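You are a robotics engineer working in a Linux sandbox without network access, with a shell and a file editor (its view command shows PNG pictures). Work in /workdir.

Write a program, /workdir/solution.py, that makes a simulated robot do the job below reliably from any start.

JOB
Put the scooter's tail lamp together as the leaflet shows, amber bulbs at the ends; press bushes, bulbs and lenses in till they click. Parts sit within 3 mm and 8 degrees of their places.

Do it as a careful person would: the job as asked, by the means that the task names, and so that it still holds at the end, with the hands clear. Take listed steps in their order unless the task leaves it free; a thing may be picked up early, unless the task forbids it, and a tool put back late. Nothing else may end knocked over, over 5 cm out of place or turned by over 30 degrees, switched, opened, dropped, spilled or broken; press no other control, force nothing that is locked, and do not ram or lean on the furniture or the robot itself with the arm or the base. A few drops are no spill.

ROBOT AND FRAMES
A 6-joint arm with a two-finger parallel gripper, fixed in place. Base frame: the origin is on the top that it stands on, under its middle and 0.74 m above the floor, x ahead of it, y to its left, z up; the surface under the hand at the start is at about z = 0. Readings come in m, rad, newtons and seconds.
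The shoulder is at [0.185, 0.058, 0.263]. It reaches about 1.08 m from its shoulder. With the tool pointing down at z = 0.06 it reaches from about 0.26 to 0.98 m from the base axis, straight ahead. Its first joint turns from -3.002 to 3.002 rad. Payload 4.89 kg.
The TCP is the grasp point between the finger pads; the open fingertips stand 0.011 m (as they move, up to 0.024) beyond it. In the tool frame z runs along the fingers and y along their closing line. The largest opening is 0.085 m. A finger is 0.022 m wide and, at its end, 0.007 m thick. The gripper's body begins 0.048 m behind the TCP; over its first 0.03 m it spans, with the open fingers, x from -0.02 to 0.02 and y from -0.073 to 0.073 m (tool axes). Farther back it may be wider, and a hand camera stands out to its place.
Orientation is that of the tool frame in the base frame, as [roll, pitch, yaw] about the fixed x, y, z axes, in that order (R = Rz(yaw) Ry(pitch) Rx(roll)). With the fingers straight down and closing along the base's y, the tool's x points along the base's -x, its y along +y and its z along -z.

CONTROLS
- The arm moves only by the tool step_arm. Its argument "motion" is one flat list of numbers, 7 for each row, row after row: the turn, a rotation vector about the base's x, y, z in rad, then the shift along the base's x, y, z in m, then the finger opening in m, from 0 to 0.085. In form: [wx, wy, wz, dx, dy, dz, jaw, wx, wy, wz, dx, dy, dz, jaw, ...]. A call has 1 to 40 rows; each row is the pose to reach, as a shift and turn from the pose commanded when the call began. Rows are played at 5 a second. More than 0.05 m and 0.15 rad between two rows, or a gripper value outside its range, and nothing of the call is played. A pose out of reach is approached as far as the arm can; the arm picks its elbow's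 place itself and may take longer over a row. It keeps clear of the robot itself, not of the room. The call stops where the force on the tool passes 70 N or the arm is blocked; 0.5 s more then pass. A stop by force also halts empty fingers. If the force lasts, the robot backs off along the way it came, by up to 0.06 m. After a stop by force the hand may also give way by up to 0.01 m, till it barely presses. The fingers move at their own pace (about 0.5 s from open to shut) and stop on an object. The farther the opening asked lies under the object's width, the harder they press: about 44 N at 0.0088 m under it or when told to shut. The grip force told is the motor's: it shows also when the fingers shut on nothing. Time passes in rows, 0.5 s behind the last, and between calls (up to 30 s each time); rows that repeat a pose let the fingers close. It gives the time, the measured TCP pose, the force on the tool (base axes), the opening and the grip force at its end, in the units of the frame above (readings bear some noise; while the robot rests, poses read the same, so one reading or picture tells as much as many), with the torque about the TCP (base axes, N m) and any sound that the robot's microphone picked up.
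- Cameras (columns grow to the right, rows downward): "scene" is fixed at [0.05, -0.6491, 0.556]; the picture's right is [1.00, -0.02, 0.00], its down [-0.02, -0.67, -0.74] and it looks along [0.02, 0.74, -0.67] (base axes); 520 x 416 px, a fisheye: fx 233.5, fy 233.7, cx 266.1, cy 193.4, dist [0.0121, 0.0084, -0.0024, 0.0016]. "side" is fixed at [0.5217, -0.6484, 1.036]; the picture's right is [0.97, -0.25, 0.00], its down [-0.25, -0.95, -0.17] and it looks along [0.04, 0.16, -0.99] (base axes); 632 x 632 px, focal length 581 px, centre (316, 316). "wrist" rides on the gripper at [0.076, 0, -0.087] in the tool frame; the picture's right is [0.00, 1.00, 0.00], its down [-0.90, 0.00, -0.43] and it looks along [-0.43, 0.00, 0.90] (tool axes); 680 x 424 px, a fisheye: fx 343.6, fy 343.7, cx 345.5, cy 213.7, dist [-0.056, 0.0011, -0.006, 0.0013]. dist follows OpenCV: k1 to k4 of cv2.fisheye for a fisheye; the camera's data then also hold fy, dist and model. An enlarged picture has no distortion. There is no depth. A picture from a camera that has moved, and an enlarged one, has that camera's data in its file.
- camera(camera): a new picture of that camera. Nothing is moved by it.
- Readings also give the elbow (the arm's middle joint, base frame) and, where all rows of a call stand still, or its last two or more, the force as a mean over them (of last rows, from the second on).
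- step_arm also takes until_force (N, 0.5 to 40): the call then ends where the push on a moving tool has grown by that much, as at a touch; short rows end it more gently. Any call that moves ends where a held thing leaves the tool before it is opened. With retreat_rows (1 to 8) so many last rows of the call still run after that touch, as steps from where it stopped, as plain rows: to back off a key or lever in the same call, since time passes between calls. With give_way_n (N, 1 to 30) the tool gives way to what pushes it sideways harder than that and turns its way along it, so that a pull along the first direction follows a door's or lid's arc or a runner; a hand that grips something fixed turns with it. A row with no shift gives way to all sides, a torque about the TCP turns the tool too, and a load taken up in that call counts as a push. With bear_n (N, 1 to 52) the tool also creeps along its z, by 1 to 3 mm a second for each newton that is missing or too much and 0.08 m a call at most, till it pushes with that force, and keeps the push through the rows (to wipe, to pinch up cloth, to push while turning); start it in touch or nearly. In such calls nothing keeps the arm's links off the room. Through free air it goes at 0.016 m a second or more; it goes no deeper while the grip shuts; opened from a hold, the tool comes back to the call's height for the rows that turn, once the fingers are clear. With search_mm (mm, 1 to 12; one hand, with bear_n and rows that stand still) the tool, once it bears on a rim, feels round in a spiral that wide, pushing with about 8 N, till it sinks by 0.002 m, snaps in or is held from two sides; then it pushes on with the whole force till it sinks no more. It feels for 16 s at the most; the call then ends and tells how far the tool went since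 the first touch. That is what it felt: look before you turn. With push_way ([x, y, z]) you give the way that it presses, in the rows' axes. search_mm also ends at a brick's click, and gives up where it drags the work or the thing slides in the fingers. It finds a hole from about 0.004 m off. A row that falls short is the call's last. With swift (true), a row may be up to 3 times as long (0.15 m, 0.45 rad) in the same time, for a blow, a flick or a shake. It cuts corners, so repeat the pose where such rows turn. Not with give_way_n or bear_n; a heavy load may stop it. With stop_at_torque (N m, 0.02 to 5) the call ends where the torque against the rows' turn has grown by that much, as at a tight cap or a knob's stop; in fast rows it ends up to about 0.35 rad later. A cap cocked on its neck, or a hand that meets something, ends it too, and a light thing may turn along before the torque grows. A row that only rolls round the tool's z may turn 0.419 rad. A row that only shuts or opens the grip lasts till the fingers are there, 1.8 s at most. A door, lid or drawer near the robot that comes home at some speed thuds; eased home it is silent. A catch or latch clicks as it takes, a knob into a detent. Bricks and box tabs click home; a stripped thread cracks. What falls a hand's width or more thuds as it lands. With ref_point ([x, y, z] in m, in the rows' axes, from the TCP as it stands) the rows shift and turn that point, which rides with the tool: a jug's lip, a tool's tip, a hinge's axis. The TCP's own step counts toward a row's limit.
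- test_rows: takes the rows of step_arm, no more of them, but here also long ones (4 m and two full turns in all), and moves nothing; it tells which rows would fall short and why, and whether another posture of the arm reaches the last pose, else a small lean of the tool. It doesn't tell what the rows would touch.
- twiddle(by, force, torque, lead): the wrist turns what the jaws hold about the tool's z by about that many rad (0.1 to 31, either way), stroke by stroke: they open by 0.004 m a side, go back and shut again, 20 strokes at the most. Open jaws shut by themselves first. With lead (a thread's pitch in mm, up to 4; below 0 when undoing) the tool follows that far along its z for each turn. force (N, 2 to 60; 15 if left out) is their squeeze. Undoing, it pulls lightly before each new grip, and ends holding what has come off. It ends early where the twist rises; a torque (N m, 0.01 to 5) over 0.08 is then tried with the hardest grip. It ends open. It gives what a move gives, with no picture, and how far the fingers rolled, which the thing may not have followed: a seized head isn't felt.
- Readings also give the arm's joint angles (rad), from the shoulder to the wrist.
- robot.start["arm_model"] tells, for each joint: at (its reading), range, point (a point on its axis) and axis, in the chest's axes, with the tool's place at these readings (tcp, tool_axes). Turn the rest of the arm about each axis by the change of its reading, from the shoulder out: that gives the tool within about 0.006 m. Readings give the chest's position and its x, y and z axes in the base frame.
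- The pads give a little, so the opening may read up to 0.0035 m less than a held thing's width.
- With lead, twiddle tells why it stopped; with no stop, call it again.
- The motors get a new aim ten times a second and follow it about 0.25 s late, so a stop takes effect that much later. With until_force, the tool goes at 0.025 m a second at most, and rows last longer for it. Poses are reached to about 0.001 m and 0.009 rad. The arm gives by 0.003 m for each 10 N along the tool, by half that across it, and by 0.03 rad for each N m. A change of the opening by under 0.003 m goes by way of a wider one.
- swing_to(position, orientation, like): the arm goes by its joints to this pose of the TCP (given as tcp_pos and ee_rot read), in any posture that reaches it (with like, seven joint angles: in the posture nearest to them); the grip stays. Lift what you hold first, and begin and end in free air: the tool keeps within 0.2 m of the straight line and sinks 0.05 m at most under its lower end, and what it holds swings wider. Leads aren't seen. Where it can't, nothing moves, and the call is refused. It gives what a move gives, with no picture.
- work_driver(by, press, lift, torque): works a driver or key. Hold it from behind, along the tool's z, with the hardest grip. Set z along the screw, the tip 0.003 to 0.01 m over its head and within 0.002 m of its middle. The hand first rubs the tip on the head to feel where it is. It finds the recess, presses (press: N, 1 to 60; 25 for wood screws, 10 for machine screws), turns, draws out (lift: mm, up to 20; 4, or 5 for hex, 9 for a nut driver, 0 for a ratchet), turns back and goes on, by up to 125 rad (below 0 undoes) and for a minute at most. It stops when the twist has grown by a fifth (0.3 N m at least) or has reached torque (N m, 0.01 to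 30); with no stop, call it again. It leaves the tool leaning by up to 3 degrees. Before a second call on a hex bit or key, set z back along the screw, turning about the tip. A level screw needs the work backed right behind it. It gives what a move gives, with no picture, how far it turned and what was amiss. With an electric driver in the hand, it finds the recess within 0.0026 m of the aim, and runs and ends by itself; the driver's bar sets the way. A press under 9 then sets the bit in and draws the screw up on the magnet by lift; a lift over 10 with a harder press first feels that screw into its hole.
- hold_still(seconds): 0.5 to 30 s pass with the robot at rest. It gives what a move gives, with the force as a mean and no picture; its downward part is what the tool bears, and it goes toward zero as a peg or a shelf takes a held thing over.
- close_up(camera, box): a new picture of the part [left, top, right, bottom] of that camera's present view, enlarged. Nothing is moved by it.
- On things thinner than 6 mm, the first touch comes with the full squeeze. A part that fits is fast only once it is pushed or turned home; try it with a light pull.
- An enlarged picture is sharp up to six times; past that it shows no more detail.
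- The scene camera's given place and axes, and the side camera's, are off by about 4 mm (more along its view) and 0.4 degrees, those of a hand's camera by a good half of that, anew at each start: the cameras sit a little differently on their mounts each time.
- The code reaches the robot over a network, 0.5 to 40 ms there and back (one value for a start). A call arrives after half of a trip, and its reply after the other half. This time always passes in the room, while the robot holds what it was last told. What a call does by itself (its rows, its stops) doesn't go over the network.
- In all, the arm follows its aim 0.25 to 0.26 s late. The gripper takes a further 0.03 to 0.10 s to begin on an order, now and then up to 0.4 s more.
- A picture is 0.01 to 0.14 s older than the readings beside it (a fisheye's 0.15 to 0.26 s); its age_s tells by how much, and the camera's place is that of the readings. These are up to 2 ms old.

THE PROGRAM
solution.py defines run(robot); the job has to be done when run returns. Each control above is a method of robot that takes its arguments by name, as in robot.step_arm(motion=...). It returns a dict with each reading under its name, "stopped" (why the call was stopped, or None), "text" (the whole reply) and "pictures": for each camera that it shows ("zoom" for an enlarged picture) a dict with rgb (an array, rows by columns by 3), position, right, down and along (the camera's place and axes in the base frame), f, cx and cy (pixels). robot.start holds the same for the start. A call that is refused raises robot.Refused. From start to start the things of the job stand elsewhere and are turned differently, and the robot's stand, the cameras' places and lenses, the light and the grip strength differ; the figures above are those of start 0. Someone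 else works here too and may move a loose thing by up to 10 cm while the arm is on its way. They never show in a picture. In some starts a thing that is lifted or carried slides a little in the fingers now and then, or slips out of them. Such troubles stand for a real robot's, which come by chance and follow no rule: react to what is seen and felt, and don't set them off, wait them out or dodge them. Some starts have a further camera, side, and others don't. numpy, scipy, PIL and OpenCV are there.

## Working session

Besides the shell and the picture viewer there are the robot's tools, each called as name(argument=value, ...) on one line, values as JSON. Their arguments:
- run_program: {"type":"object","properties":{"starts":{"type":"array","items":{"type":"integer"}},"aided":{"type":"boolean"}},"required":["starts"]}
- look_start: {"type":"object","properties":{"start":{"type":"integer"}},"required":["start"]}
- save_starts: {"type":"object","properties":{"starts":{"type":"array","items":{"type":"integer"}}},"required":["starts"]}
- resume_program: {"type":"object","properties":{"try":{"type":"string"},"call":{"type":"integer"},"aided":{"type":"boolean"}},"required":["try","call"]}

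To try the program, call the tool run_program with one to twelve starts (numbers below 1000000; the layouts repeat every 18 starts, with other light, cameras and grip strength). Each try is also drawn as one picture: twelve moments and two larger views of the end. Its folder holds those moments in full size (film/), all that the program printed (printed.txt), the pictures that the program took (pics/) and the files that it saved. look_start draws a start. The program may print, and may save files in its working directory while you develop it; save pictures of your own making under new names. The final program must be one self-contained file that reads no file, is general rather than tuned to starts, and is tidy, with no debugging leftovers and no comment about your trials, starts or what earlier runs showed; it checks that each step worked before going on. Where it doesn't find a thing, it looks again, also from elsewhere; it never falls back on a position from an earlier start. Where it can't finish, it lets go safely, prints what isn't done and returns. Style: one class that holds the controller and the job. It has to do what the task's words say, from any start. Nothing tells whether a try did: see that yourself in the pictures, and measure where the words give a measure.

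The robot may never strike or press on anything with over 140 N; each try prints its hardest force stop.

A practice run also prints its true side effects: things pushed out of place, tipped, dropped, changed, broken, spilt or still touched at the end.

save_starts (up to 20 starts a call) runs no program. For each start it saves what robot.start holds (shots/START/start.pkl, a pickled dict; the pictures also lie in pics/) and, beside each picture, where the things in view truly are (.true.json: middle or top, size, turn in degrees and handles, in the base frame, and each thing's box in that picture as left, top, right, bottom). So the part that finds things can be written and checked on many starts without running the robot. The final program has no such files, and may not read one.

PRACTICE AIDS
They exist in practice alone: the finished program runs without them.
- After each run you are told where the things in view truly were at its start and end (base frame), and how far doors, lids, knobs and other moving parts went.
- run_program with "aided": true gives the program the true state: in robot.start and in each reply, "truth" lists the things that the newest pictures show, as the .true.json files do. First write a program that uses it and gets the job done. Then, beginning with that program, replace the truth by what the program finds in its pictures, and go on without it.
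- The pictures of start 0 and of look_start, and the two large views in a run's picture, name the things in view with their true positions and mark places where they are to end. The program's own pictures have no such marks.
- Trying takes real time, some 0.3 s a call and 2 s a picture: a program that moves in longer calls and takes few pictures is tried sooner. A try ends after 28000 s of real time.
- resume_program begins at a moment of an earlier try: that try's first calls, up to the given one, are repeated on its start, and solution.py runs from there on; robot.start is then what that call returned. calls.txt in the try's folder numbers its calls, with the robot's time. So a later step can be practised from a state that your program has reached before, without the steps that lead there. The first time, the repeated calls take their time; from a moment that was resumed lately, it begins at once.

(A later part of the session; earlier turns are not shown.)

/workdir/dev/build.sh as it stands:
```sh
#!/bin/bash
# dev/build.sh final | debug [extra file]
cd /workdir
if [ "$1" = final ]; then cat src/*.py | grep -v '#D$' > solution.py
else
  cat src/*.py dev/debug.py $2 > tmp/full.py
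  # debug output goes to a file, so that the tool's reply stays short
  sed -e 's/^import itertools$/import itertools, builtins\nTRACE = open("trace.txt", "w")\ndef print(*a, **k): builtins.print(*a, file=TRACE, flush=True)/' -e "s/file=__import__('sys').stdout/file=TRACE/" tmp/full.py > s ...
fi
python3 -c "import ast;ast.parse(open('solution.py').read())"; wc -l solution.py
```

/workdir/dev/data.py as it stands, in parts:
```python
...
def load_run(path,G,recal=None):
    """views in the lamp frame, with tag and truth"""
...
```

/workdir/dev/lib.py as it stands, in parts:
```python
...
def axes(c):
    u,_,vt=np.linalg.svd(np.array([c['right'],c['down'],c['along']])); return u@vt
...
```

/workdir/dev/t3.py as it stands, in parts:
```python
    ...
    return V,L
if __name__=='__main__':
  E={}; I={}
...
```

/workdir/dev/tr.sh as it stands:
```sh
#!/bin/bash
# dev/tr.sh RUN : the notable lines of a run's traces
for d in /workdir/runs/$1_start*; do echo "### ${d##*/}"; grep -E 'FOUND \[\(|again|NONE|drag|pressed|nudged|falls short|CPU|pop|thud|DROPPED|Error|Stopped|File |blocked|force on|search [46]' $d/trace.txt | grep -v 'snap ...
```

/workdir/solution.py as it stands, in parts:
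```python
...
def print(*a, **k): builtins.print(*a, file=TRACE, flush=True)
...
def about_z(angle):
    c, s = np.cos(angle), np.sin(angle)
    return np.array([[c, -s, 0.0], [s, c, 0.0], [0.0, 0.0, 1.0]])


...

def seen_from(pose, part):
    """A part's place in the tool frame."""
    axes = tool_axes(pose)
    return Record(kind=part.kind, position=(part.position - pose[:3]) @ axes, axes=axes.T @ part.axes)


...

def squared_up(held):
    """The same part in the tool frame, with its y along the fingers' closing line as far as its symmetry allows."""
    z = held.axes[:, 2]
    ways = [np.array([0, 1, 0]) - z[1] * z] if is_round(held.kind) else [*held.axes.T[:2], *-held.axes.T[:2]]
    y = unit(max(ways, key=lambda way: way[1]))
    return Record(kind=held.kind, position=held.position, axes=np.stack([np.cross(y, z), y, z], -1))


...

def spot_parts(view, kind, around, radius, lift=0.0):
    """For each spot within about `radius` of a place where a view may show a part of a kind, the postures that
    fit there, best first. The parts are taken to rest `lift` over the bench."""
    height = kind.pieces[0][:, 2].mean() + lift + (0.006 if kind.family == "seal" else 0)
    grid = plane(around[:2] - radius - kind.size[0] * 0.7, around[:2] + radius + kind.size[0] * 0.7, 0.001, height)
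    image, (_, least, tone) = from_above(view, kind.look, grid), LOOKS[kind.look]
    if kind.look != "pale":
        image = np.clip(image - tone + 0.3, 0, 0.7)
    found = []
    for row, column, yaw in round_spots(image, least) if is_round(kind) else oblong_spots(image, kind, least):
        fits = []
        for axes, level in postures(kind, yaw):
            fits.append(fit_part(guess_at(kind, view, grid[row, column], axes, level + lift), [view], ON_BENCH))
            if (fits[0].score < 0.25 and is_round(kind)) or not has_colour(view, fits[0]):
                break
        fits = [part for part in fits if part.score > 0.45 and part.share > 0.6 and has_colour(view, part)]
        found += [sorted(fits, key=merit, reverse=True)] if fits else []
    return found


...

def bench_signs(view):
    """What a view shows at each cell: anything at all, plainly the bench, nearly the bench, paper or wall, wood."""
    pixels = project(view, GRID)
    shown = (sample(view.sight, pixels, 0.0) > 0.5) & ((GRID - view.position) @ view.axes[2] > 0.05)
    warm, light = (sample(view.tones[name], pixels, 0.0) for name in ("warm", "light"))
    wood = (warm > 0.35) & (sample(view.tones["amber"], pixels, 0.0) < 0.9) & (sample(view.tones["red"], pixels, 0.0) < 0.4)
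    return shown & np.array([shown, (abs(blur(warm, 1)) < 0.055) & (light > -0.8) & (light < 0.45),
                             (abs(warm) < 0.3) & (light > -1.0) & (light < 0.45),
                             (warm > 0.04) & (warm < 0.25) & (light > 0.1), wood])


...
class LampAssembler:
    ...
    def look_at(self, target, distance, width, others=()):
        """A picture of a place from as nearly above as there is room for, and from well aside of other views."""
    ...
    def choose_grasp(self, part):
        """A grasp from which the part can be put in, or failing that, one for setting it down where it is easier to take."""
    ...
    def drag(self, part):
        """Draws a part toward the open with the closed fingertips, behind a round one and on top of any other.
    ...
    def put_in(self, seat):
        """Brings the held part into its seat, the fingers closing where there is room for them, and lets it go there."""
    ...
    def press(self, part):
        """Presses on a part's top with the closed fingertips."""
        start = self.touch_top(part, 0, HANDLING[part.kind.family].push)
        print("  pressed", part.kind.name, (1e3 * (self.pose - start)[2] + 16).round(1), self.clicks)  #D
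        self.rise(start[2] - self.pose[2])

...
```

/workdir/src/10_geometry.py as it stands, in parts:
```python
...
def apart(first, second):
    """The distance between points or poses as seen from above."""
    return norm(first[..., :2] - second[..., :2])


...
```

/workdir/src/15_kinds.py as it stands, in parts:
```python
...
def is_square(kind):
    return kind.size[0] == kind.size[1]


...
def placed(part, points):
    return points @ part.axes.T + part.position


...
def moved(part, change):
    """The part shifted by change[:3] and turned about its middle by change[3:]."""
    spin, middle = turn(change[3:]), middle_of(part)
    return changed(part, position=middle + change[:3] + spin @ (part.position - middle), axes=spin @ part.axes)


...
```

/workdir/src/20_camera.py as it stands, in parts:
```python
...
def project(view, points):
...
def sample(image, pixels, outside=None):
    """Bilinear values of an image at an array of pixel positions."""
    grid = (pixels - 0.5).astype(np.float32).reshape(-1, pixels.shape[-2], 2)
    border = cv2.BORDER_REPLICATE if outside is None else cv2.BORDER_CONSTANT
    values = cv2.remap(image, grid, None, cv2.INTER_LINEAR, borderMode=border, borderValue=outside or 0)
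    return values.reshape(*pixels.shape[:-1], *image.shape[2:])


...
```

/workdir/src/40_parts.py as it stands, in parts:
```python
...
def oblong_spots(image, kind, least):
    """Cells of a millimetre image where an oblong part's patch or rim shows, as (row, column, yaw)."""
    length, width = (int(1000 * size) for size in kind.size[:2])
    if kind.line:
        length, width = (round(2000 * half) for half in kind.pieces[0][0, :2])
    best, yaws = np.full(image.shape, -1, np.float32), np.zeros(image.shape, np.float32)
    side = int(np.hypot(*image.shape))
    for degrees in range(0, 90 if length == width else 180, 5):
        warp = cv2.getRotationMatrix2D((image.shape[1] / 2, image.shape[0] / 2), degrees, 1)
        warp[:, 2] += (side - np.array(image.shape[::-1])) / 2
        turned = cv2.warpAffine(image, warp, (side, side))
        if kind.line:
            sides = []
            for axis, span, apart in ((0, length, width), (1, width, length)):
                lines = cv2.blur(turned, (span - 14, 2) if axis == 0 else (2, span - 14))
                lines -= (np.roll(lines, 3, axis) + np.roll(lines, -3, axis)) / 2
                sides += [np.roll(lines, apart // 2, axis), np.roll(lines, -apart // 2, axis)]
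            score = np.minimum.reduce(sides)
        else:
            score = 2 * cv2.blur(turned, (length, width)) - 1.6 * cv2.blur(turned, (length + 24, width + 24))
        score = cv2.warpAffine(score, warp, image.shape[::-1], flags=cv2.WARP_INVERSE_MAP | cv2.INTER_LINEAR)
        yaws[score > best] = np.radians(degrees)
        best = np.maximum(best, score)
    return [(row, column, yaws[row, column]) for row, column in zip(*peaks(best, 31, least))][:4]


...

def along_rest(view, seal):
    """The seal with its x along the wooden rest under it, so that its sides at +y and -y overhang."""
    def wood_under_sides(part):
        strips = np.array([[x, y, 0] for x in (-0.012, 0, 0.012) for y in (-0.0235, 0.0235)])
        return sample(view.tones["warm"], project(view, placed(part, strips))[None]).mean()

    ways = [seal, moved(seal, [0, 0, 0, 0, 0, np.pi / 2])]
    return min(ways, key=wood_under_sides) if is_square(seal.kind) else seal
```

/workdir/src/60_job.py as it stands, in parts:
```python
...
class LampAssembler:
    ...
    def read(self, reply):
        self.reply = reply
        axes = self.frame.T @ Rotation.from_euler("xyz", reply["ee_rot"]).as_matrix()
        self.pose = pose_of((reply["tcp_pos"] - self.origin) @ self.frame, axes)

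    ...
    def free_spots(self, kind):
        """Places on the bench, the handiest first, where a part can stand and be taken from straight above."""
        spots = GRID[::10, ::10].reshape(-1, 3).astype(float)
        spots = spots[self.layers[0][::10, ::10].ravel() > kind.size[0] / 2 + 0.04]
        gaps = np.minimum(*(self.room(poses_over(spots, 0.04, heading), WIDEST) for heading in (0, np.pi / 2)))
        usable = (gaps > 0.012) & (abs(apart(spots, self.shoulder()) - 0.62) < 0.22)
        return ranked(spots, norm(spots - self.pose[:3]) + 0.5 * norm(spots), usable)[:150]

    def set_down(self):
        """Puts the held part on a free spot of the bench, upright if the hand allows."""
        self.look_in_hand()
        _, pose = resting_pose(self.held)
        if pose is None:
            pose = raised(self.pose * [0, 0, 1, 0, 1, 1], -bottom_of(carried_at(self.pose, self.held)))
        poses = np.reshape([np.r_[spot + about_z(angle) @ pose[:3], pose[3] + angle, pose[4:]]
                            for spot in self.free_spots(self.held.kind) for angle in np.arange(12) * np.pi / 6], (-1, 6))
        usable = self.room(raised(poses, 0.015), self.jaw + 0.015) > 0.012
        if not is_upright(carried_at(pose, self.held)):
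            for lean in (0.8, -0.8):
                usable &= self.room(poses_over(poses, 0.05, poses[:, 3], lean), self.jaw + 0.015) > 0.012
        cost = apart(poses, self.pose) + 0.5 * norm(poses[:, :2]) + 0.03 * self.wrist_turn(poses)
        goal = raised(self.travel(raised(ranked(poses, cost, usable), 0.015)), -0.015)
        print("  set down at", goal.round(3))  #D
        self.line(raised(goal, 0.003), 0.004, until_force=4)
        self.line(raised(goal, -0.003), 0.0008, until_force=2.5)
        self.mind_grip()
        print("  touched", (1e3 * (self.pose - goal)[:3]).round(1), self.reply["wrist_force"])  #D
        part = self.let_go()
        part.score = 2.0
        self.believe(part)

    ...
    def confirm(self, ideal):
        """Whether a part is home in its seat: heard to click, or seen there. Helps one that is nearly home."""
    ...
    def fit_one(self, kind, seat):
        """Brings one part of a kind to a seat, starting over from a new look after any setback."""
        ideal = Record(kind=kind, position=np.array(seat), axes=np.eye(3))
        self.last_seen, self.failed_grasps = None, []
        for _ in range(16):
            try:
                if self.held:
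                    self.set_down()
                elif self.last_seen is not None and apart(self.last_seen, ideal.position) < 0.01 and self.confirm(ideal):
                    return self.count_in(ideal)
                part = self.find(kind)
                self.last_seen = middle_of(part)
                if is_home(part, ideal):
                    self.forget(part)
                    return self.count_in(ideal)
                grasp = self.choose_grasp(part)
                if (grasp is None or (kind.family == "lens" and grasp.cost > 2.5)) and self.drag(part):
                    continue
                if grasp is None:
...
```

```bash
cd /workdir; python3 - <<'E'
p='src/60_job.py'; s=open(p).read()
def rep(a,b):
    global s
    assert s.count(a)==1,(s.count(a),a)
    s=s.replace(a,b)
rep('''        poses = np.reshape([np.r_[spot + about_z(angle) @ pose[:3], pose[3] + angle, pose[4:]]
                            for spot in self.free_spots(self.held.kind) for angle in np.arange(12) * np.pi / 6], (-1, 6))
''','''        spots, angles = self.free_spots(self.held.kind), np.arange(12) * np.pi / 6
        poses = np.reshape([np.r_[spot + about_z(angle) @ pose[:3], pose[3] + angle, pose[4:]]
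                            for spot in spots for angle in angles], (-1, 6))
''')
rep('''            try:
                if self.held:
                    self.set_down()
                elif self.last_seen is not None and apart(self.last_seen, ideal.position) < 0.01 and self.confirm(ideal):
''','''            try:
                left_at_seat = self.last_seen is not None and apart(self.last_seen, ideal.position) < 0.01
                if self.held:
                    self.set_down()
                elif left_at_seat and self.confirm(ideal):
''')
open(p,'w').write(s)
E
dev/build.sh final; python3 -m pyflakes solution.py 2>&1 | head; cat dev/cover.py; cat dev/off.py; cat dev/drop.py | head -60
```

```text
1594 solution.py
python3.13: No module named pyflakes
from off import *
import glob,collections
class Found(Exception): pass
def travel(self,goals,opening=None):
    self.first_way(np.reshape(goals,(-1,6)),self.jaw if opening is None else opening); raise Found
Debugged.travel=travel
runs=['027_start41','027_start39','027_start42','027_start43','027_start47','027_start52','027_start33','027_start35','028_start36','028_start37','028_start38','028_start40','028_start44','028_start27','028_start28','028_start30','028_start31','028_start32']
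half=int(sys.argv[1]); T=collections.Counter(); N=int(sys.argv[2])
for run in runs[half::2]:
    rng=np.random.default_rng(int(run.split('start')[1]))
    call=min(int(f.split('_')[-1].split('.')[0]) for f in glob.glob(f'runs/{run}/state_*'))
    job=offline(run,call); home=job.pose.copy(); loose=[p for p in job.loose if p.score>.8]
    for p in [p for p in loose if p.kind.family in sys.argv[3:] or len(sys.argv)<4]:
        others=[q for q in loose if q is not p and KINDS.index(q.kind)>=KINDS.index(p.kind)] if False else [q for q in loose if q is not p and [k.name for k in KINDS].index(q.kind.name)>=[k.name for k in KINDS].index(p.kind.name)]
        job.loose=others; job.rechart(); free=job.layers[0]; walls=job.layers[-4]
        for i in range(N):
            for _ in range(50):
                a=rng.uniform(0,2*np.pi); xy=middle_of(p)[:2]+rng.uniform(.04,.1)*np.array([np.cos(a),np.sin(a)])
                axes=about_z(np.arctan2(p.axes[1,0],p.axes[0,0])); lying=is_round(p.kind) and rng.random()<.5
                if lying: axes=about_z(rng.uniform(0,7))@about_y({'bush':1.08,'bulb':1.39}[p.kind.family])
                q=stood(p.kind,xy,axes)
                if sample(free,cells_of(along_edges(body_of(q)))[None]).min()>.008: break
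            else: continue
            fam=p.kind.family+('-lying' if lying else ''); r=np.linalg.norm(xy-job.shoulder()[:2])
            if .36<r<.85 and sample(walls,cells_of(middle_of(q))[None,None])[0,0]>.15 and xy[1]<.12: T[fam,'easy']+=1; continue
            job.loose=others+[q]; job.pose=home.copy()
            g=job.choose_grasp(q); res='grasp'
            if g is None:
                try: res='drag' if job.drag(q) else 'none'
                except Found: res='drag'
                except Setback: res='none'
            T[fam,res]+=1
            if res=='none': print(run,fam,(xy*1e3).round(),'r %.3f'%r,q.axes[:,2].round(1),flush=True)
print(sorted(T.items()))
# offline: a restored job with a fake robot
import sys,pickle; sys.path.insert(0,'dev')
src=''.join(open(f).read() for f in sorted(__import__('glob').glob('src/*.py')))+open('dev/debug.py').read()
exec(compile(src,'src','exec'))
class Fake:
    Refused=KeyError
    def __init__(s,start): s.start=pickle.load(open('shots/%d/start.pkl'%start,'rb'))
    def test_rows(s,**k): return {'text':''}
def offline(run,call):
    job=restored(Fake(int(run.split('start')[1])%18),run,call); job.failed_grasps=[]
    job.pose=np.array([0,-.1,.2,job.pose[3],0,0]); return job
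def stood(kind,xy,axes,z=0):
    p=Record(kind=kind,position=np.zeros(3),axes=axes,score=1); p.position=np.r_[xy,0]-middle_of(p)*[1,1,0]+UP*(z-body_of(p)[:,2].min()); return p
def add_tones(v,t): vars(v).update(vars(with_tones(v,t))); return v

import random, inspect
class Dropping(Debugged):
    chance, families = 0.75, ('bulb',)
    def fit_one(self, kind, seat):
        self.dice = random.Random(hash((round(float(self.origin[0]), 3), len(self.seated), SEED)))
        self.to_drop = kind.family in self.families and self.dice.random() < self.chance
        super().fit_one(kind, seat)
    def play(self, poses, **options):
        if self.held and self.to_drop and inspect.stack()[1].function == 'travel':
            self.to_drop = False
            k = self.dice.randrange(1, max(len(poses) - 2, 2)); poses = poses[:k + 2]
            if len(poses) > 20: super().play(poses[:-20]); poses = poses[-20:]
            motion = np.reshape(self.motion_to(poses), (-1, 7)); motion[-3:, 6] = min(self.jaw + 0.016, WIDEST)
            self.read(self.robot.step_arm(motion=motion.ravel().tolist()))
            self.stay(3)
            print('  DROPPED', self.held.kind.name, 'at', (carried_at(self.pose, self.held).position * 1e3).round(), self.reply['opening'])
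            return 'dropped'
        return super().play(poses, **options)
SEED = 1
def make(robot): return Dropping(Counting(robot))
```

```bash
cd /workdir; cat > dev/lint.py <<'E'
import ast,builtins,symtable,re,sys
src=open('solution.py').read(); top=symtable.symtable(src,'s','exec')
defined={s.get_name() for s in top.get_symbols() if s.is_assigned() or s.is_imported()}
def walk(t):
    for s in t.get_symbols():
        if s.is_global() and s.is_referenced() and s.get_name() not in defined and not hasattr(builtins,s.get_name()): print('undefined',s.get_name(),t.get_name())
        if t.get_type()=='function' and s.is_local() and s.is_assigned() and not s.is_referenced() and s.get_name()!='_' and not any(c for c in t.get_children()): print('unused local',s.get_name(),t.get_name())
        if t is not top and t.get_type()=='function' and s.is_local() and s.get_name() in defined: print('shadows',s.get_name(),t.get_name())
    for c in t.get_children(): walk(c)
walk(top)
tree=ast.parse(src)
names=defined|{n.name for n in ast.walk(tree) if isinstance(n,ast.FunctionDef)}
for n in sorted(names):
    if len(re.findall(r'\b'+n+r'\b',src))<2: print('unused',n)
methods={n.name for n in ast.walk(tree) if isinstance(n,ast.FunctionDef)}|{n.attr for n in ast.walk(tree) if isinstance(n,ast.Attribute) and isinstance(n.ctx,ast.Store)}|{'NEAR','FAR'}
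for n in ast.walk(tree):
    if isinstance(n,ast.Attribute) and isinstance(n.value,ast.Name) and n.value.id=='self' and n.attr not in methods: print('no attr',n.attr)
print('long',sum(len(l)>120 for l in src.splitlines()))
E
python3 dev/lint.py
cat > dev/regress.py <<'E'
import sys,glob,pickle,numpy as np
def load(d):
    G={'__name__':'m'}; exec(compile(''.join(open(f).read() for f in sorted(glob.glob(d+'/*.py')))+open('dev/debug.py').read(),d,'exec'),G); return G
class Fake:
    Refused=KeyError
    def __init__(s,start): s.start=pickle.load(open('shots/%d/start.pkl'%start,'rb'))
    def test_rows(s,**k): return {'text':''}
class Found(Exception): pass
sys.path.insert(0,'dev'); from data import load_run
def scenario(G):
    out=[]
    def travel(self,goals,opening=None):
        out.append(np.reshape(goals,(-1,6))[:20].copy()); raise Found
    G['Debugged'].travel=travel; G['Debugged'].look_in_hand=lambda s:None
    for run in ('036_start66','036_start71','032_start58'):
        call=min(int(f.split('_')[-1].split('.')[0]) for f in glob.glob(f'runs/{run}/state_*'))
        job=G['restored'](Fake(int(run.split('start')[1])%18),run,call); job.pose=np.array([0,-.1,.2,job.pose[3],0,0])
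        out.append(job.bench.heights)
        for p in list(job.loose)[::2]:
            g=job.choose_grasp(p); out.append(np.r_[g.pose,g.cost,g.opening] if g else np.zeros(1))
            for f in (lambda:job.drag(p),lambda:job.look_at(p.position,.19,.1),lambda:job.press(p)):
                try: f()
                except Found: pass
            if g:
                job.held=G['squared_up'](G['seen_from'](g.pose,p))
                for f in (job.set_down,lambda:job.put_in(np.array(p.kind.seats[0]))):
                    try: f()
                    except Found: pass
                job.held=None
        V,L=load_run('runs/'+run,G)
        for n in (20,21,40,41,60):
            v=G['with_tones'](V[n],L['tint']); out.append(G['bench_signs'](v).astype(float))
            c=v.position-v.axes[2]*v.position[2]/v.axes[2,2]
            for k in G['KINDS']:
                for fits in G['spot_parts'](v,k,c,.05): out.append(np.r_[fits[0].position,fits[0].score,fits[0].share])
    return out
a,b=scenario(load('tmp/src_old')),scenario(load('src'))
print(len(a),len(b),[(i,abs(x-y).max() if x.shape==y.shape else 'shape') for i,(x,y) in enumerate(zip(a,b)) if x.shape!=y.shape or abs(x-y).max()>1e-6])
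E
time OMP_NUM_THREADS=1 python3 dev/regress.py
```

```text
shadows x pose_of
shadows lean poses_over
shadows x corners
shadows x finger_points
shadows x hand_balls
shadows x bush
shadows x reflector
shadows x bulb
shadows x seal
shadows x lens
shadows sign resting_pose
shadows x plane
shadows x lamp_candidates
shadows x facing_lugs
shadows x calibrate
shadows x pixels
shadows x lambda
shadows x lambda
shadows x misfits
unused local other_hull outline
shadows x matched
shadows x gaps
shadows apart oblong_spots
unused local pixels has_colour
shadows seal along_rest
shadows x wood_under_sides
unused local squint viewpoints
shadows x looks_for
shadows lean grasps
shadows x look_in_hand
unused local angles set_down
shadows lean set_down
unused local layer shifts_to_the_open
unused local top touch_top
unused __init__
unused run
long 0Traceback (most recent call last):
  File "/workdir/dev/regress.py", line 38, in <module>
    print(len(a),len(b),[(i,abs(x-y).max() if x.shape==y.shape else 'shape') for i,(x,y) in enumerate(zip(a,b)) if x.shape!=y.shape or abs(x-y).max()>1e-6])
                                                                                                                                       ~~~~~~~~~~~~^^
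    return umr_maximum(a, axis, None, out, keepdims, initial, where)
ValueError: zero-size array to reduction operation maximum which has no identity

real	0m51.899s
user	0m51.005s
sys	0m2.504s
```

```bash
cd /workdir; python3 - <<'E'
p='src/40_parts.py'; s=open(p).read()
s=s.replace('''for axis, span, apart in (''','''for axis, span, gap in (''').replace('np.roll(lines, apart // 2, axis), np.roll(lines, -apart // 2, axis)','np.roll(lines, gap // 2, axis), np.roll(lines, -gap // 2, axis)')
a=s.index('def along_rest(')
s=s[:a]+'''def along_rest(view, part):
    """A seal with its x along the wooden rest under it, so that its sides at +y and -y overhang."""
    def wood_under_sides(way):
        strips = np.array([[x, y, 0] for x in (-0.012, 0, 0.012) for y in (-0.0235, 0.0235)])
        return sample(view.tones["warm"], project(view, placed(way, strips))[None]).mean()

    ways = [part, moved(part, [0, 0, 0, 0, 0, np.pi / 2])]
    return min(ways, key=wood_under_sides) if is_square(part.kind) else part
'''
open(p,'w').write(s)
E
sed -i 's/if x.shape!=y.shape or abs(x-y).max()>1e-6/if x.shape!=y.shape or (x.size and abs(x-y).max()>1e-6)/' dev/regress.py; time OMP_NUM_THREADS=1 python3 dev/regress.py
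```

```text
190 190 []
real	0m45.945s
user	0m46.113s
sys	0m2.020s
```

```bash
cd /workdir; dev/build.sh debug; df -h /workdir | tail -1; du -sh runs
```

```text
1676 solution.py
/dev/vda        252G  6.5G   75G   8% /
5.0G	runs
```

run_program(starts=[78,79,80,81,82,83,84,85,86])

```text
start 78: the program ran to its end; ended at 699 s after 615 calls; force stops 0; side effects: none; picture: runs/038_start78/film.png
truly, at the start (base frame, m): square reflector middle [0.421, -0.477, 0.012], turned -53.0 degrees; square grey seal middle [0.5, -0.066, 0.011], turned -35.0 degrees; long reflector middle [0.407, -0.216, 0.012], turned -150.0 degrees; long grey seal middle [0.67, -0.206, 0.011], turned -45.0 degrees; square reflector middle [0.37, -0.388, 0.012], turned -137.0 degrees; square grey seal middle [0.56, -0.146, 0.011], turned -48.0 degrees; amber lens middle [0.776, -0.47, 0.014], turned -171.0 degrees; amber flasher bulb middle [0.458, -0.435, 0.017], turned -141.0 degrees; red lens middle [0.607, -0.623, 0.014], turned -138.0 degrees; clear stop bulb middle [0.558, -0.489, 0.017], turned -112.0 degrees; clear stop bulb middle [0.497, -0.197, 0.017], turned -59.0 degrees; amber lens middle [0.894, -0.485, 0.014], turned 63.0 degrees; amber flasher bulb middle [0.518, -0.47, 0.017], turned -26.0 degrees; blue mounting bush middle [0.59, -0.523, 0.009], turned 115.0 degrees; blue mounting bush middle [0.733, -0.289, 0.009], turned 113.0 degrees
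truly, at the end (base frame, m): square reflector middle [0.556, -0.277, 0.032], turned -135.0 degrees; square grey seal middle [0.557, -0.277, 0.036], turned -45.0 degrees; long reflector middle [0.614, -0.333, 0.032], turned 135.0 degrees; long grey seal middle [0.67, -0.206, 0.011], turned -45.0 degrees; square reflector middle [0.671, -0.391, 0.032], turned -135.0 degrees; square grey seal middle [0.571, -0.213, 0.019], turned -14.0 degrees; amber lens middle [0.776, -0.47, 0.014], turned -171.0 degrees; amber flasher bulb middle [0.671, -0.391, 0.04], turned -126.0 degrees; red lens middle [0.607, -0.623, 0.014], turned -138.0 degrees; clear stop bulb middle [0.6, -0.319, 0.04], turned -98.0 degrees; clear stop bulb middle [0.628, -0.348, 0.04], turned -59.0 degrees; amber lens middle [0.894, -0.485, 0.014], turned 63.0 degrees; amber flasher bulb middle [0.557, -0.276, 0.04], turned -11.0 degrees; blue mounting bush middle [0.691, -0.344, 0.024], turned 132.0 degrees; blue mounting bush middle [0.603, -0.256, 0.024], turned 104.0 degrees; bush holder middle [0.837, -0.394, 0.007], turned -45.0 degrees

start 79: the program ran to its end; ended at 663 s after 608 calls; force stops 0; side effects: none; picture: runs/038_start79/film.png
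truly, at the start (base frame, m): square reflector middle [0.39, 0.032, 0.012], turned -97.0 degrees; square grey seal middle [0.366, 0.338, 0.011], turned -25.0 degrees; long reflector middle [0.374, 0.21, 0.012], turned 129.0 degrees; long grey seal middle [0.582, 0.367, 0.011], turned -3.0 degrees; square reflector middle [0.551, 0.061, 0.012], turned -102.0 degrees; square grey seal middle [0.481, 0.373, 0.011], turned 4.0 degrees; amber lens middle [0.691, 0.045, 0.014], turned 52.0 degrees; amber flasher bulb middle [0.484, 0.132, 0.017], turned -73.0 degrees; red lens middle [0.869, 0.167, 0.014], turned 64.0 degrees; clear stop bulb middle [0.695, 0.148, 0.023], turned 0.0 degrees; clear stop bulb middle [0.498, -0.009, 0.017], turned 117.0 degrees; amber lens middle [0.82, 0.291, 0.014], turned -164.0 degrees; amber flasher bulb middle [0.643, 0.19, 0.017], turned -150.0 degrees; blue mounting bush middle [0.791, 0.225, 0.009], turned 180.0 degrees; blue mounting bush middle [0.938, 0.418, 0.009], turned 102.0 degrees
truly, at the end (base frame, m): square reflector middle [0.701, 0.248, 0.032], turned -90.0 degrees; square grey seal middle [0.701, 0.248, 0.036], turned 0.0 degrees; long reflector middle [0.62, 0.248, 0.032], turned 180.0 degrees; long grey seal middle [0.62, 0.249, 0.035], turned 0.0 degrees; square reflector middle [0.539, 0.248, 0.032], turned -180.0 degrees; square grey seal middle [0.539, 0.248, 0.036], turned 0.0 degrees; amber lens middle [0.701, 0.248, 0.051], turned 90.0 degrees; amber flasher bulb middle [0.701, 0.248, 0.04], turned -58.0 degrees; red lens middle [0.62, 0.248, 0.051], turned 0.0 degrees; clear stop bulb middle [0.6, 0.248, 0.04], turned 14.0 degrees; clear stop bulb middle [0.64, 0.248, 0.04], turned 162.0 degrees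; amber lens middle [0.539, 0.248, 0.051], turned -91.0 degrees; amber flasher bulb middle [0.539, 0.248, 0.04], turned 136.0 degrees; blue mounting bush middle [0.682, 0.295, 0.024], turned -165.0 degrees; blue mounting bush middle [0.558, 0.295, 0.024], turned 179.0 degrees; bulb holder block middle [0.62, 0.148, 0.009], turned 0.0 degrees

start 80: the program ran to its end; ended at 735 s after 688 calls; force stops 0; side effects: none; picture: runs/038_start80/film.png
truly, at the start (base frame, m): square reflector middle [0.514, -0.154, 0.012], turned 26.0 degrees; square grey seal middle [0.562, 0.015, 0.011], turned -63.0 degrees; long reflector middle [0.42, -0.334, 0.012], turned -14.0 degrees; long grey seal middle [0.76, -0.159, 0.011], turned -48.0 degrees; square reflector middle [0.437, -0.085, 0.012], turned 149.0 degrees; square grey seal middle [0.636, -0.055, 0.011], turned -59.0 degrees; amber lens middle [0.615, -0.495, 0.014], turned -13.0 degrees; amber flasher bulb middle [0.494, -0.371, 0.017], turned -52.0 degrees; red lens middle [0.854, -0.402, 0.014], turned -141.0 degrees; clear stop bulb middle [0.767, -0.433, 0.017], turned -102.0 degrees; clear stop bulb middle [0.588, -0.279, 0.023], turned -48.0 degrees; amber lens middle [0.774, -0.561, 0.014], turned -32.0 degrees; amber flasher bulb middle [0.537, -0.388, 0.017], turned -179.0 degrees; blue mounting bush middle [0.962, -0.365, 0.009], turned -21.0 degrees; blue mounting bush middle [0.812, -0.223, 0.009], turned -12.0 degrees; red pole washer middle [0.355, -0.039, 0.019], turned -45.0 degrees
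truly, at the end (base frame, m): square reflector middle [0.628, -0.205, 0.032], turned 135.0 degrees; square grey seal middle [0.743, -0.32, 0.036], turned -45.0 degrees; long reflector middle [0.684, -0.263, 0.032], turned -45.0 degrees; long grey seal middle [0.684, -0.263, 0.036], turned -45.0 degrees; square reflector middle [0.742, -0.32, 0.032], turned 135.0 degrees; square grey seal middle [0.627, -0.205, 0.036], turned -45.0 degrees; amber lens middle [0.627, -0.206, 0.051], turned -45.0 degrees; amber flasher bulb middle [0.742, -0.32, 0.04], turned -20.0 degrees; red lens middle [0.685, -0.263, 0.051], turned -45.0 degrees; clear stop bulb middle [0.67, -0.249, 0.04], turned -73.0 degrees; clear stop bulb middle [0.699, -0.277, 0.04], turned -33.0 degrees; amber lens middle [0.742, -0.32, 0.051], turned -45.0 degrees; amber flasher bulb middle [0.627, -0.206, 0.04], turned -165.0 degrees; blue mounting bush middle [0.762, -0.273, 0.024], turned -97.0 degrees; blue mounting bush middle [0.674, -0.186, 0.024], turned -43.0 degrees; bulb holder block middle [0.638, -0.335, 0.009], turned -48.0 degrees

start 81: the program ran to its end; ended at 849 s after 715 calls; force stops 0; side effects: none; picture: runs/038_start81/film.png
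truly, at the start (base frame, m): square reflector middle [0.511, 0.08, 0.012], turned 42.0 degrees; square grey seal middle [0.57, 0.35, 0.011], turned -23.0 degrees; long reflector middle [0.616, 0.13, 0.012], turned -168.0 degrees; long grey seal middle [0.804, 0.361, 0.011], turned 0.0 degrees; square reflector middle [0.588, 0.25, 0.012], turned 102.0 degrees; square grey seal middle [0.705, 0.376, 0.011], turned -8.0 degrees; amber lens middle [0.942, 0.061, 0.014], turned 17.0 degrees; amber flasher bulb middle [0.769, 0.058, 0.017], turned -22.0 degrees; red lens middle [1.065, 0.248, 0.014], turned 163.0 degrees; clear stop bulb middle [0.949, 0.146, 0.017], turned 65.0 degrees; clear stop bulb middle [0.727, 0.035, 0.017], turned 46.0 degrees; amber lens middle [1.07, 0.132, 0.014], turned 87.0 degrees; amber flasher bulb middle [0.816, 0.06, 0.017], turned 99.0 degrees; blue mounting bush middle [1.002, 0.161, 0.009], turned -160.0 degrees; blue mounting bush middle [1.058, 0.028, 0.009], turned -175.0 degrees; red pole washer middle [0.429, 0.173, 0.019], turned 0.0 degrees
truly, at the end (base frame, m): square reflector middle [0.901, 0.248, 0.032], turned 90.0 degrees; square grey seal middle [0.901, 0.248, 0.036], turned -1.0 degrees; long reflector middle [0.82, 0.248, 0.032], turned -180.0 degrees; long grey seal middle [0.819, 0.248, 0.036], turned 0.0 degrees; square reflector middle [0.739, 0.248, 0.032], turned 179.0 degrees; square grey seal middle [0.739, 0.248, 0.036], turned 0.0 degrees; amber lens middle [0.739, 0.248, 0.051], turned -90.0 degrees; amber flasher bulb middle [0.901, 0.248, 0.04], turned -7.0 degrees; red lens middle [0.82, 0.248, 0.051], turned 180.0 degrees; clear stop bulb middle [0.8, 0.248, 0.04], turned -40.0 degrees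; clear stop bulb middle [0.84, 0.248, 0.04], turned 76.0 degrees; amber lens middle [0.901, 0.248, 0.051], turned 90.0 degrees; amber flasher bulb middle [0.739, 0.248, 0.04], turned 129.0 degrees; blue mounting bush middle [0.758, 0.295, 0.024], turned -117.0 degrees; blue mounting bush middle [0.882, 0.295, 0.024], turned 125.0 degrees; bulb holder block middle [0.82, 0.148, 0.009], turned 0.0 degrees

start 82: the program ran to its end; ended at 958 s after 858 calls; force stops 0; side effects: none; picture: runs/038_start82/film.png
truly, at the start (base frame, m): square reflector middle [0.495, -0.263, 0.012], turned -64.0 degrees; square grey seal middle [0.491, -0.073, 0.011], turned -46.0 degrees; long reflector middle [0.554, -0.172, 0.012], turned 4.0 degrees; long grey seal middle [0.74, -0.206, 0.011], turned -42.0 degrees; square reflector middle [0.564, 0.034, 0.012], turned 13.0 degrees; square grey seal middle [0.662, -0.141, 0.011], turned -51.0 degrees; amber lens middle [0.836, -0.323, 0.014], turned -56.0 degrees; amber flasher bulb middle [0.471, -0.354, 0.017], turned -170.0 degrees; red lens middle [0.842, -0.514, 0.014], turned -8.0 degrees; clear stop bulb middle [0.596, -0.537, 0.017], turned -45.0 degrees; clear stop bulb middle [0.473, -0.472, 0.017], turned -156.0 degrees; amber lens middle [0.75, -0.645, 0.014], turned 120.0 degrees; amber flasher bulb middle [0.55, -0.405, 0.017], turned 157.0 degrees; blue mounting bush middle [0.874, -0.608, 0.009], turned -136.0 degrees; blue mounting bush middle [0.594, -0.476, 0.009], turned -117.0 degrees; yellow locking pin middle [0.419, -0.047, 0.017], turned -45.0 degrees
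truly, at the end (base frame, m): square reflector middle [0.627, -0.277, 0.032], turned -134.0 degrees; square grey seal middle [0.743, -0.391, 0.036], turned -45.0 degrees; long reflector middle [0.684, -0.333, 0.032], turned -45.0 degrees; long grey seal middle [0.685, -0.333, 0.035], turned -45.0 degrees; square reflector middle [0.742, -0.39, 0.032], turned -45.0 degrees; square grey seal middle [0.627, -0.276, 0.036], turned -45.0 degrees; amber lens middle [0.627, -0.276, 0.051], turned 45.0 degrees; amber flasher bulb middle [0.742, -0.391, 0.04], turned -156.0 degrees; red lens middle [0.685, -0.333, 0.051], turned 135.0 degrees; clear stop bulb middle [0.67, -0.319, 0.04], turned 30.0 degrees; clear stop bulb middle [0.699, -0.348, 0.04], turned -111.0 degrees; amber lens middle [0.742, -0.391, 0.051], turned 45.0 degrees; amber flasher bulb middle [0.627, -0.276, 0.04], turned 172.0 degrees; blue mounting bush middle [0.674, -0.256, 0.024], turned -90.0 degrees; blue mounting bush middle [0.762, -0.344, 0.024], turned -90.0 degrees; bulb holder block middle [0.614, -0.404, 0.009], turned -45.0 degrees

start 83: the program ran to its end; ended at 788 s after 723 calls; force stops 0; side effects: none; picture: runs/038_start83/film.png
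truly, at the start (base frame, m): square reflector middle [0.479, -0.405, 0.012], turned -169.0 degrees; square grey seal middle [0.569, 0.025, 0.011], turned -26.0 degrees; long reflector middle [0.53, -0.083, 0.012], turned 142.0 degrees; long grey seal middle [0.755, -0.145, 0.011], turned -51.0 degrees; square reflector middle [0.446, -0.197, 0.012], turned 147.0 degrees; square grey seal middle [0.647, -0.048, 0.011], turned -46.0 degrees; amber lens middle [0.744, -0.487, 0.014], turned -163.0 degrees; amber flasher bulb middle [0.594, -0.324, 0.023], turned -44.0 degrees; red lens middle [0.835, -0.416, 0.014], turned -36.0 degrees; clear stop bulb middle [0.553, -0.426, 0.017], turned -31.0 degrees; clear stop bulb middle [0.561, -0.161, 0.017], turned 82.0 degrees; amber lens middle [0.991, -0.318, 0.014], turned -133.0 degrees; amber flasher bulb middle [0.662, -0.323, 0.017], turned 42.0 degrees; blue mounting bush middle [0.874, -0.541, 0.009], turned 175.0 degrees; blue mounting bush middle [0.638, -0.51, 0.009], turned -40.0 degrees; yellow locking pin middle [0.419, 0.024, 0.017], turned -45.0 degrees
truly, at the end (base frame, m): square reflector middle [0.627, -0.206, 0.032], turned 135.0 degrees; square grey seal middle [0.742, -0.32, 0.036], turned -45.0 degrees; long reflector middle [0.684, -0.263, 0.032], turned 135.0 degrees; long grey seal middle [0.685, -0.263, 0.036], turned -45.0 degrees; square reflector middle [0.742, -0.32, 0.032], turned 135.0 degrees; square grey seal middle [0.627, -0.205, 0.036], turned -44.0 degrees; amber lens middle [0.627, -0.206, 0.051], turned -135.0 degrees; amber flasher bulb middle [0.742, -0.32, 0.04], turned -30.0 degrees; red lens middle [0.685, -0.263, 0.051], turned -45.0 degrees; clear stop bulb middle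 [0.67, -0.249, 0.04], turned -2.0 degrees; clear stop bulb middle [0.699, -0.277, 0.04], turned 81.0 degrees; amber lens middle [0.742, -0.32, 0.051], turned -45.0 degrees; amber flasher bulb middle [0.627, -0.206, 0.04], turned 118.0 degrees; blue mounting bush middle [0.674, -0.186, 0.024], turned -139.0 degrees; blue mounting bush middle [0.762, -0.273, 0.024], turned -11.0 degrees; bulb holder block middle [0.612, -0.341, 0.009], turned -44.0 degrees

start 84: the program ran to its end; ended at 749 s after 666 calls; force stops 0; side effects: none; picture: runs/038_start84/film.png
truly, at the start (base frame, m): square reflector middle [0.357, -0.252, 0.012], turned -164.0 degrees; square grey seal middle [0.46, -0.058, 0.011], turned -43.0 degrees; long reflector middle [0.251, -0.217, 0.012], turned 118.0 degrees; long grey seal middle [0.654, -0.189, 0.011], turned -49.0 degrees; square reflector middle [0.424, -0.462, 0.012], turned -179.0 degrees; square grey seal middle [0.542, -0.112, 0.011], turned -68.0 degrees; amber lens middle [0.733, -0.458, 0.014], turned 101.0 degrees; amber flasher bulb middle [0.49, -0.351, 0.023], turned -45.0 degrees; red lens middle [0.889, -0.415, 0.014], turned 33.0 degrees; clear stop bulb middle [0.506, -0.444, 0.017], turned 13.0 degrees; clear stop bulb middle [0.385, -0.349, 0.017], turned 163.0 degrees; amber lens middle [0.649, -0.515, 0.014], turned -84.0 degrees; amber flasher bulb middle [0.526, -0.387, 0.023], turned -45.0 degrees; blue mounting bush middle [0.475, -0.277, 0.009], turned -179.0 degrees; blue mounting bush middle [0.71, -0.294, 0.009], turned -15.0 degrees; bulb holder block middle [0.508, -0.369, 0.009], turned -45.0 degrees
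truly, at the end (base frame, m): square reflector middle [0.636, -0.355, 0.032], turned -135.0 degrees; square grey seal middle [0.636, -0.355, 0.036], turned -45.0 degrees; long reflector middle [0.579, -0.298, 0.032], turned 135.0 degrees; long grey seal middle [0.578, -0.298, 0.036], turned 135.0 degrees; square reflector middle [0.521, -0.241, 0.032], turned 135.0 degrees; square grey seal middle [0.521, -0.241, 0.036], turned -45.0 degrees; amber lens middle [0.521, -0.241, 0.051], turned 135.0 degrees; amber flasher bulb middle [0.521, -0.241, 0.04], turned -29.0 degrees; red lens middle [0.579, -0.298, 0.051], turned -45.0 degrees; clear stop bulb middle [0.564, -0.284, 0.04], turned 28.0 degrees; clear stop bulb middle [0.593, -0.312, 0.04], turned 178.0 degrees; amber lens middle [0.636, -0.355, 0.051], turned -45.0 degrees; amber flasher bulb middle [0.636, -0.355, 0.04], turned -30.0 degrees; blue mounting bush middle [0.568, -0.221, 0.024], turned -175.0 degrees; blue mounting bush middle [0.656, -0.309, 0.024], turned -45.0 degrees; bulb holder block middle [0.508, -0.369, 0.009], turned -45.0 degrees

start 85: the program ran to its end; ended at 727 s after 649 calls; force stops 0; side effects: none; picture: runs/038_start85/film.png
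truly, at the start (base frame, m): square reflector middle [0.377, -0.076, 0.012], turned -150.0 degrees; square grey seal middle [0.53, 0.002, 0.011], turned -46.0 degrees; long reflector middle [0.427, -0.181, 0.012], turned 8.0 degrees; long grey seal middle [0.681, -0.156, 0.011], turned -43.0 degrees; square reflector middle [0.288, -0.121, 0.012], turned -148.0 degrees; square grey seal middle [0.58, -0.074, 0.011], turned -57.0 degrees; amber lens middle [0.604, -0.49, 0.014], turned 101.0 degrees; amber flasher bulb middle [0.526, -0.316, 0.023], turned -45.0 degrees; red lens middle [0.779, -0.451, 0.014], turned -31.0 degrees; clear stop bulb middle [0.612, -0.331, 0.017], turned -150.0 degrees; clear stop bulb middle [0.434, -0.303, 0.017], turned -99.0 degrees; amber lens middle [0.516, -0.428, 0.014], turned 74.0 degrees; amber flasher bulb middle [0.541, -0.267, 0.017], turned -36.0 degrees; blue mounting bush middle [0.631, -0.641, 0.009], turned -98.0 degrees; blue mounting bush middle [0.717, -0.5, 0.009], turned 26.0 degrees; seal rest middle [0.53, 0.002, 0.005], turned -46.0 degrees
truly, at the end (base frame, m): square reflector middle [0.556, -0.206, 0.032], turned 135.0 degrees; square grey seal middle [0.671, -0.32, 0.036], turned -45.0 degrees; long reflector middle [0.614, -0.263, 0.032], turned -45.0 degrees; long grey seal middle [0.614, -0.263, 0.036], turned -45.0 degrees; square reflector middle [0.671, -0.32, 0.032], turned -135.0 degrees; square grey seal middle [0.556, -0.206, 0.036], turned -45.0 degrees; amber lens middle [0.557, -0.206, 0.051], turned -45.0 degrees; amber flasher bulb middle [0.671, -0.32, 0.04], turned -30.0 degrees; red lens middle [0.614, -0.263, 0.051], turned -45.0 degrees; clear stop bulb middle [0.6, -0.249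, 0.04], turned -60.0 degrees; clear stop bulb middle [0.628, -0.277, 0.04], turned -84.0 degrees; amber lens middle [0.671, -0.32, 0.051], turned 135.0 degrees; amber flasher bulb middle [0.557, -0.206, 0.04], turned 55.0 degrees; blue mounting bush middle [0.691, -0.273, 0.024], turned -68.0 degrees; blue mounting bush middle [0.603, -0.186, 0.024], turned 26.0 degrees; bulb holder block middle [0.543, -0.334, 0.009], turned -45.0 degrees

start 86: the program ran to its end; ended at 741 s after 659 calls; force stops 0; side effects: none; picture: runs/038_start86/film.png
truly, at the start (base frame, m): square reflector middle [0.468, -0.417, 0.012], turned -35.0 degrees; square grey seal middle [0.477, -0.1, 0.011], turned -51.0 degrees; long reflector middle [0.414, -0.271, 0.012], turned 58.0 degrees; long grey seal middle [0.687, -0.222, 0.011], turned -45.0 degrees; square reflector middle [0.382, -0.169, 0.012], turned -147.0 degrees; square grey seal middle [0.558, -0.149, 0.011], turned -53.0 degrees; amber lens middle [0.746, -0.566, 0.014], turned -73.0 degrees; amber flasher bulb middle [0.545, -0.489, 0.017], turned -99.0 degrees; red lens middle [0.835, -0.504, 0.014], turned 174.0 degrees; clear stop bulb middle [0.686, -0.604, 0.017], turned -71.0 degrees; clear stop bulb middle [0.49, -0.351, 0.023], turned -45.0 degrees; amber lens middle [0.623, -0.656, 0.014], turned -45.0 degrees; amber flasher bulb middle [0.635, -0.428, 0.017], turned 125.0 degrees; blue mounting bush middle [0.561, -0.358, 0.009], turned 174.0 degrees; blue mounting bush middle [0.74, -0.302, 0.009], turned 84.0 degrees; seal rest middle [0.558, -0.149, 0.005], turned -53.0 degrees
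truly, at the end (base frame, m): square reflector middle [0.556, -0.276, 0.032], turned 135.0 degrees; square grey seal middle [0.671, -0.39, 0.035], turned -45.0 degrees; long reflector middle [0.614, -0.334, 0.032], turned 135.0 degrees; long grey seal middle [0.614, -0.333, 0.036], turned -45.0 degrees; square reflector middle [0.671, -0.391, 0.032], turned -134.0 degrees; square grey seal middle [0.557, -0.276, 0.036], turned -45.0 degrees; amber lens middle [0.557, -0.276, 0.051], turned 45.0 degrees; amber flasher bulb middle [0.671, -0.391, 0.04], turned -84.0 degrees; red lens middle [0.614, -0.334, 0.051], turned 135.0 degrees; clear stop bulb middle [0.628, -0.348, 0.04], turned -136.0 degrees; clear stop bulb middle [0.6, -0.319, 0.04], turned -30.0 degrees; amber lens middle [0.671, -0.391, 0.051], turned -135.0 degrees; amber flasher bulb middle [0.557, -0.276, 0.04], turned 50.0 degrees; blue mounting bush middle [0.603, -0.256, 0.024], turned -7.0 degrees; blue mounting bush middle [0.691, -0.344, 0.024], turned 70.0 degrees; bulb holder block middle [0.543, -0.404, 0.009], turned -45.0 degrees
```

```bash
cd /workdir; dev/tr.sh 038; awk '/== square seal 0.081/{f=1} f' runs/038_start78/trace.txt | cut -c1-170 | head -70
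```

```text
### 038_start78
  pressed blue bush -2.3 1
square seal: it slipped out of the fingers; trying again
  nudged [-2.5 -0.6 -0. ] [ -2.9  -0.7 -24.3] [-0.7, 0.5, 3.0]
   examined NONE [102, 103]
   examined NONE [102, 104]
   examined NONE [102, 105]
   examined NONE [106, 107]
   examined NONE [106, 108]
   examined NONE [106, 109]
   examined NONE [110, 111]
   examined NONE [110, 112]
   examined NONE [110, 113]
Stopped: no square seal was found. Not in place: square seal, long seal, amber lens, amber lens, red lens
CPU 86 s, 347 moves, 130 pictures ['336764', '261376']
### 038_start79
CPU 53 s, 378 moves, 113 pictures ['351268', '272444']
### 038_start80
FOUND [('amber bulb', np.float64(0.52))] 17
CPU 55 s, 440 moves, 120 pictures ['347832', '269268']
### 038_start81
FOUND [('amber bulb', np.float64(0.61)), ('clear bulb', np.float64(0.61))] 17
  drag [ 0.241 -0.002  0.066  0.     0.6    0.   ] [-0.052 -0.03   0.   ]
CPU 57 s, 456 moves, 124 pictures ['347892', '269336']
### 038_start82
FOUND [('clear bulb', np.float64(0.56)), ('clear bulb', np.float64(0.52))] 17
   examined NONE [31, 32]
   examined NONE [31, 33]
   examined NONE [31, 34]
  nudged [-2.9 -0.1 -0. ] [ -3.4  -0.7 -23.1] [0.3, 0.5, 2.8]
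  nudged [ 0.8  1.4 -0. ] [  1.3   1.  -20. ] [-0.6, 0.5, 2.6]
  nudged [ 1.5 -0.4 -0. ] [  0.3   0.2 -19.2] [-0.5, 1.6, 3.4]
  nudged [ 1.3  0.  -0. ] [  1.8  -0.6 -19. ] [-0.6, 0.4, 2.2]
  nudged [ 1.2 -0.1 -0. ] [  0.4  -0.1 -19.1] [0.8, 0.4, 2.4]
  nudged [ 1.6  0.1 -0. ] [  2.3   1.2 -19.7] [-0.5, -0.1, 2.6]
square seal: there is no way to grip or move it; trying again
  nudged [ 1.5  0.2 -0. ] [  2.    0.6 -18.9] [-0.4, 1.6, 3.3]
  nudged [ 1.3  0.2 -0. ] [  0.7   0.2 -19.2] [-1.0, 0.2, 2.8]
  nudged [ 1.2 -0.4 -0. ] [  1.7  -0.1 -19.3] [-0.5, 0.7, 1.6]
### 038_start83
FOUND [('amber bulb', np.float64(0.53)), ('clear bulb', np.float64(0.54))] 17
  pressed blue bush -2.7 1
  drag [0.256 0.179 0.066 0.262 0.4   0.   ] [-0.014 -0.014  0.   ]
CPU 56 s, 455 moves, 129 pictures ['351040', '272760']
### 038_start84
FOUND [('clear bulb', np.float64(0.53))] 16
blue bush: it slipped out of the fingers; trying again
      2 blue bush: it is no longer where it was; trying again
  drag [0.303 0.138 0.066 0.262 0.4   0.   ] [-0.03  -0.052  0.   ]
  drag [0.287 0.102 0.065 0.262 0.25  0.   ] [-0.016 -0.058  0.   ]
CPU 57 s, 406 moves, 122 pictures ['336200', '262952']
### 038_start85
FOUND [('amber bulb', np.float64(0.53))] 16
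amber lens: a finger met something; trying again
   examined NONE [104, 105]
   examined NONE [104, 106]
   examined NONE [104, 107]
CPU 57 s, 402 moves, 121 pictures ['346944', '271780']
### 038_start86
FOUND [('clear bulb', np.float64(0.61)), ('clear bulb', np.float64(0.53))] 17
CPU 53 s, 426 moves, 111 pictures ['336984', '261380']
== square seal 0.081 541.5
   (call 482)
   examined NONE [102, 103]
   examined NONE [102, 104]
   examined NONE [102, 105]
   examined NONE [106, 107]
   examined NONE [106, 108]
   examined NONE [106, 109]
   examined NONE [110, 111]
   examined NONE [110, 112]
   examined NONE [110, 113]
Stopped: no square seal was found. Not in place: square seal, long seal, amber lens, amber lens, red lens
CPU 86 s, 347 moves, 130 pictures ['336764', '261376']
```

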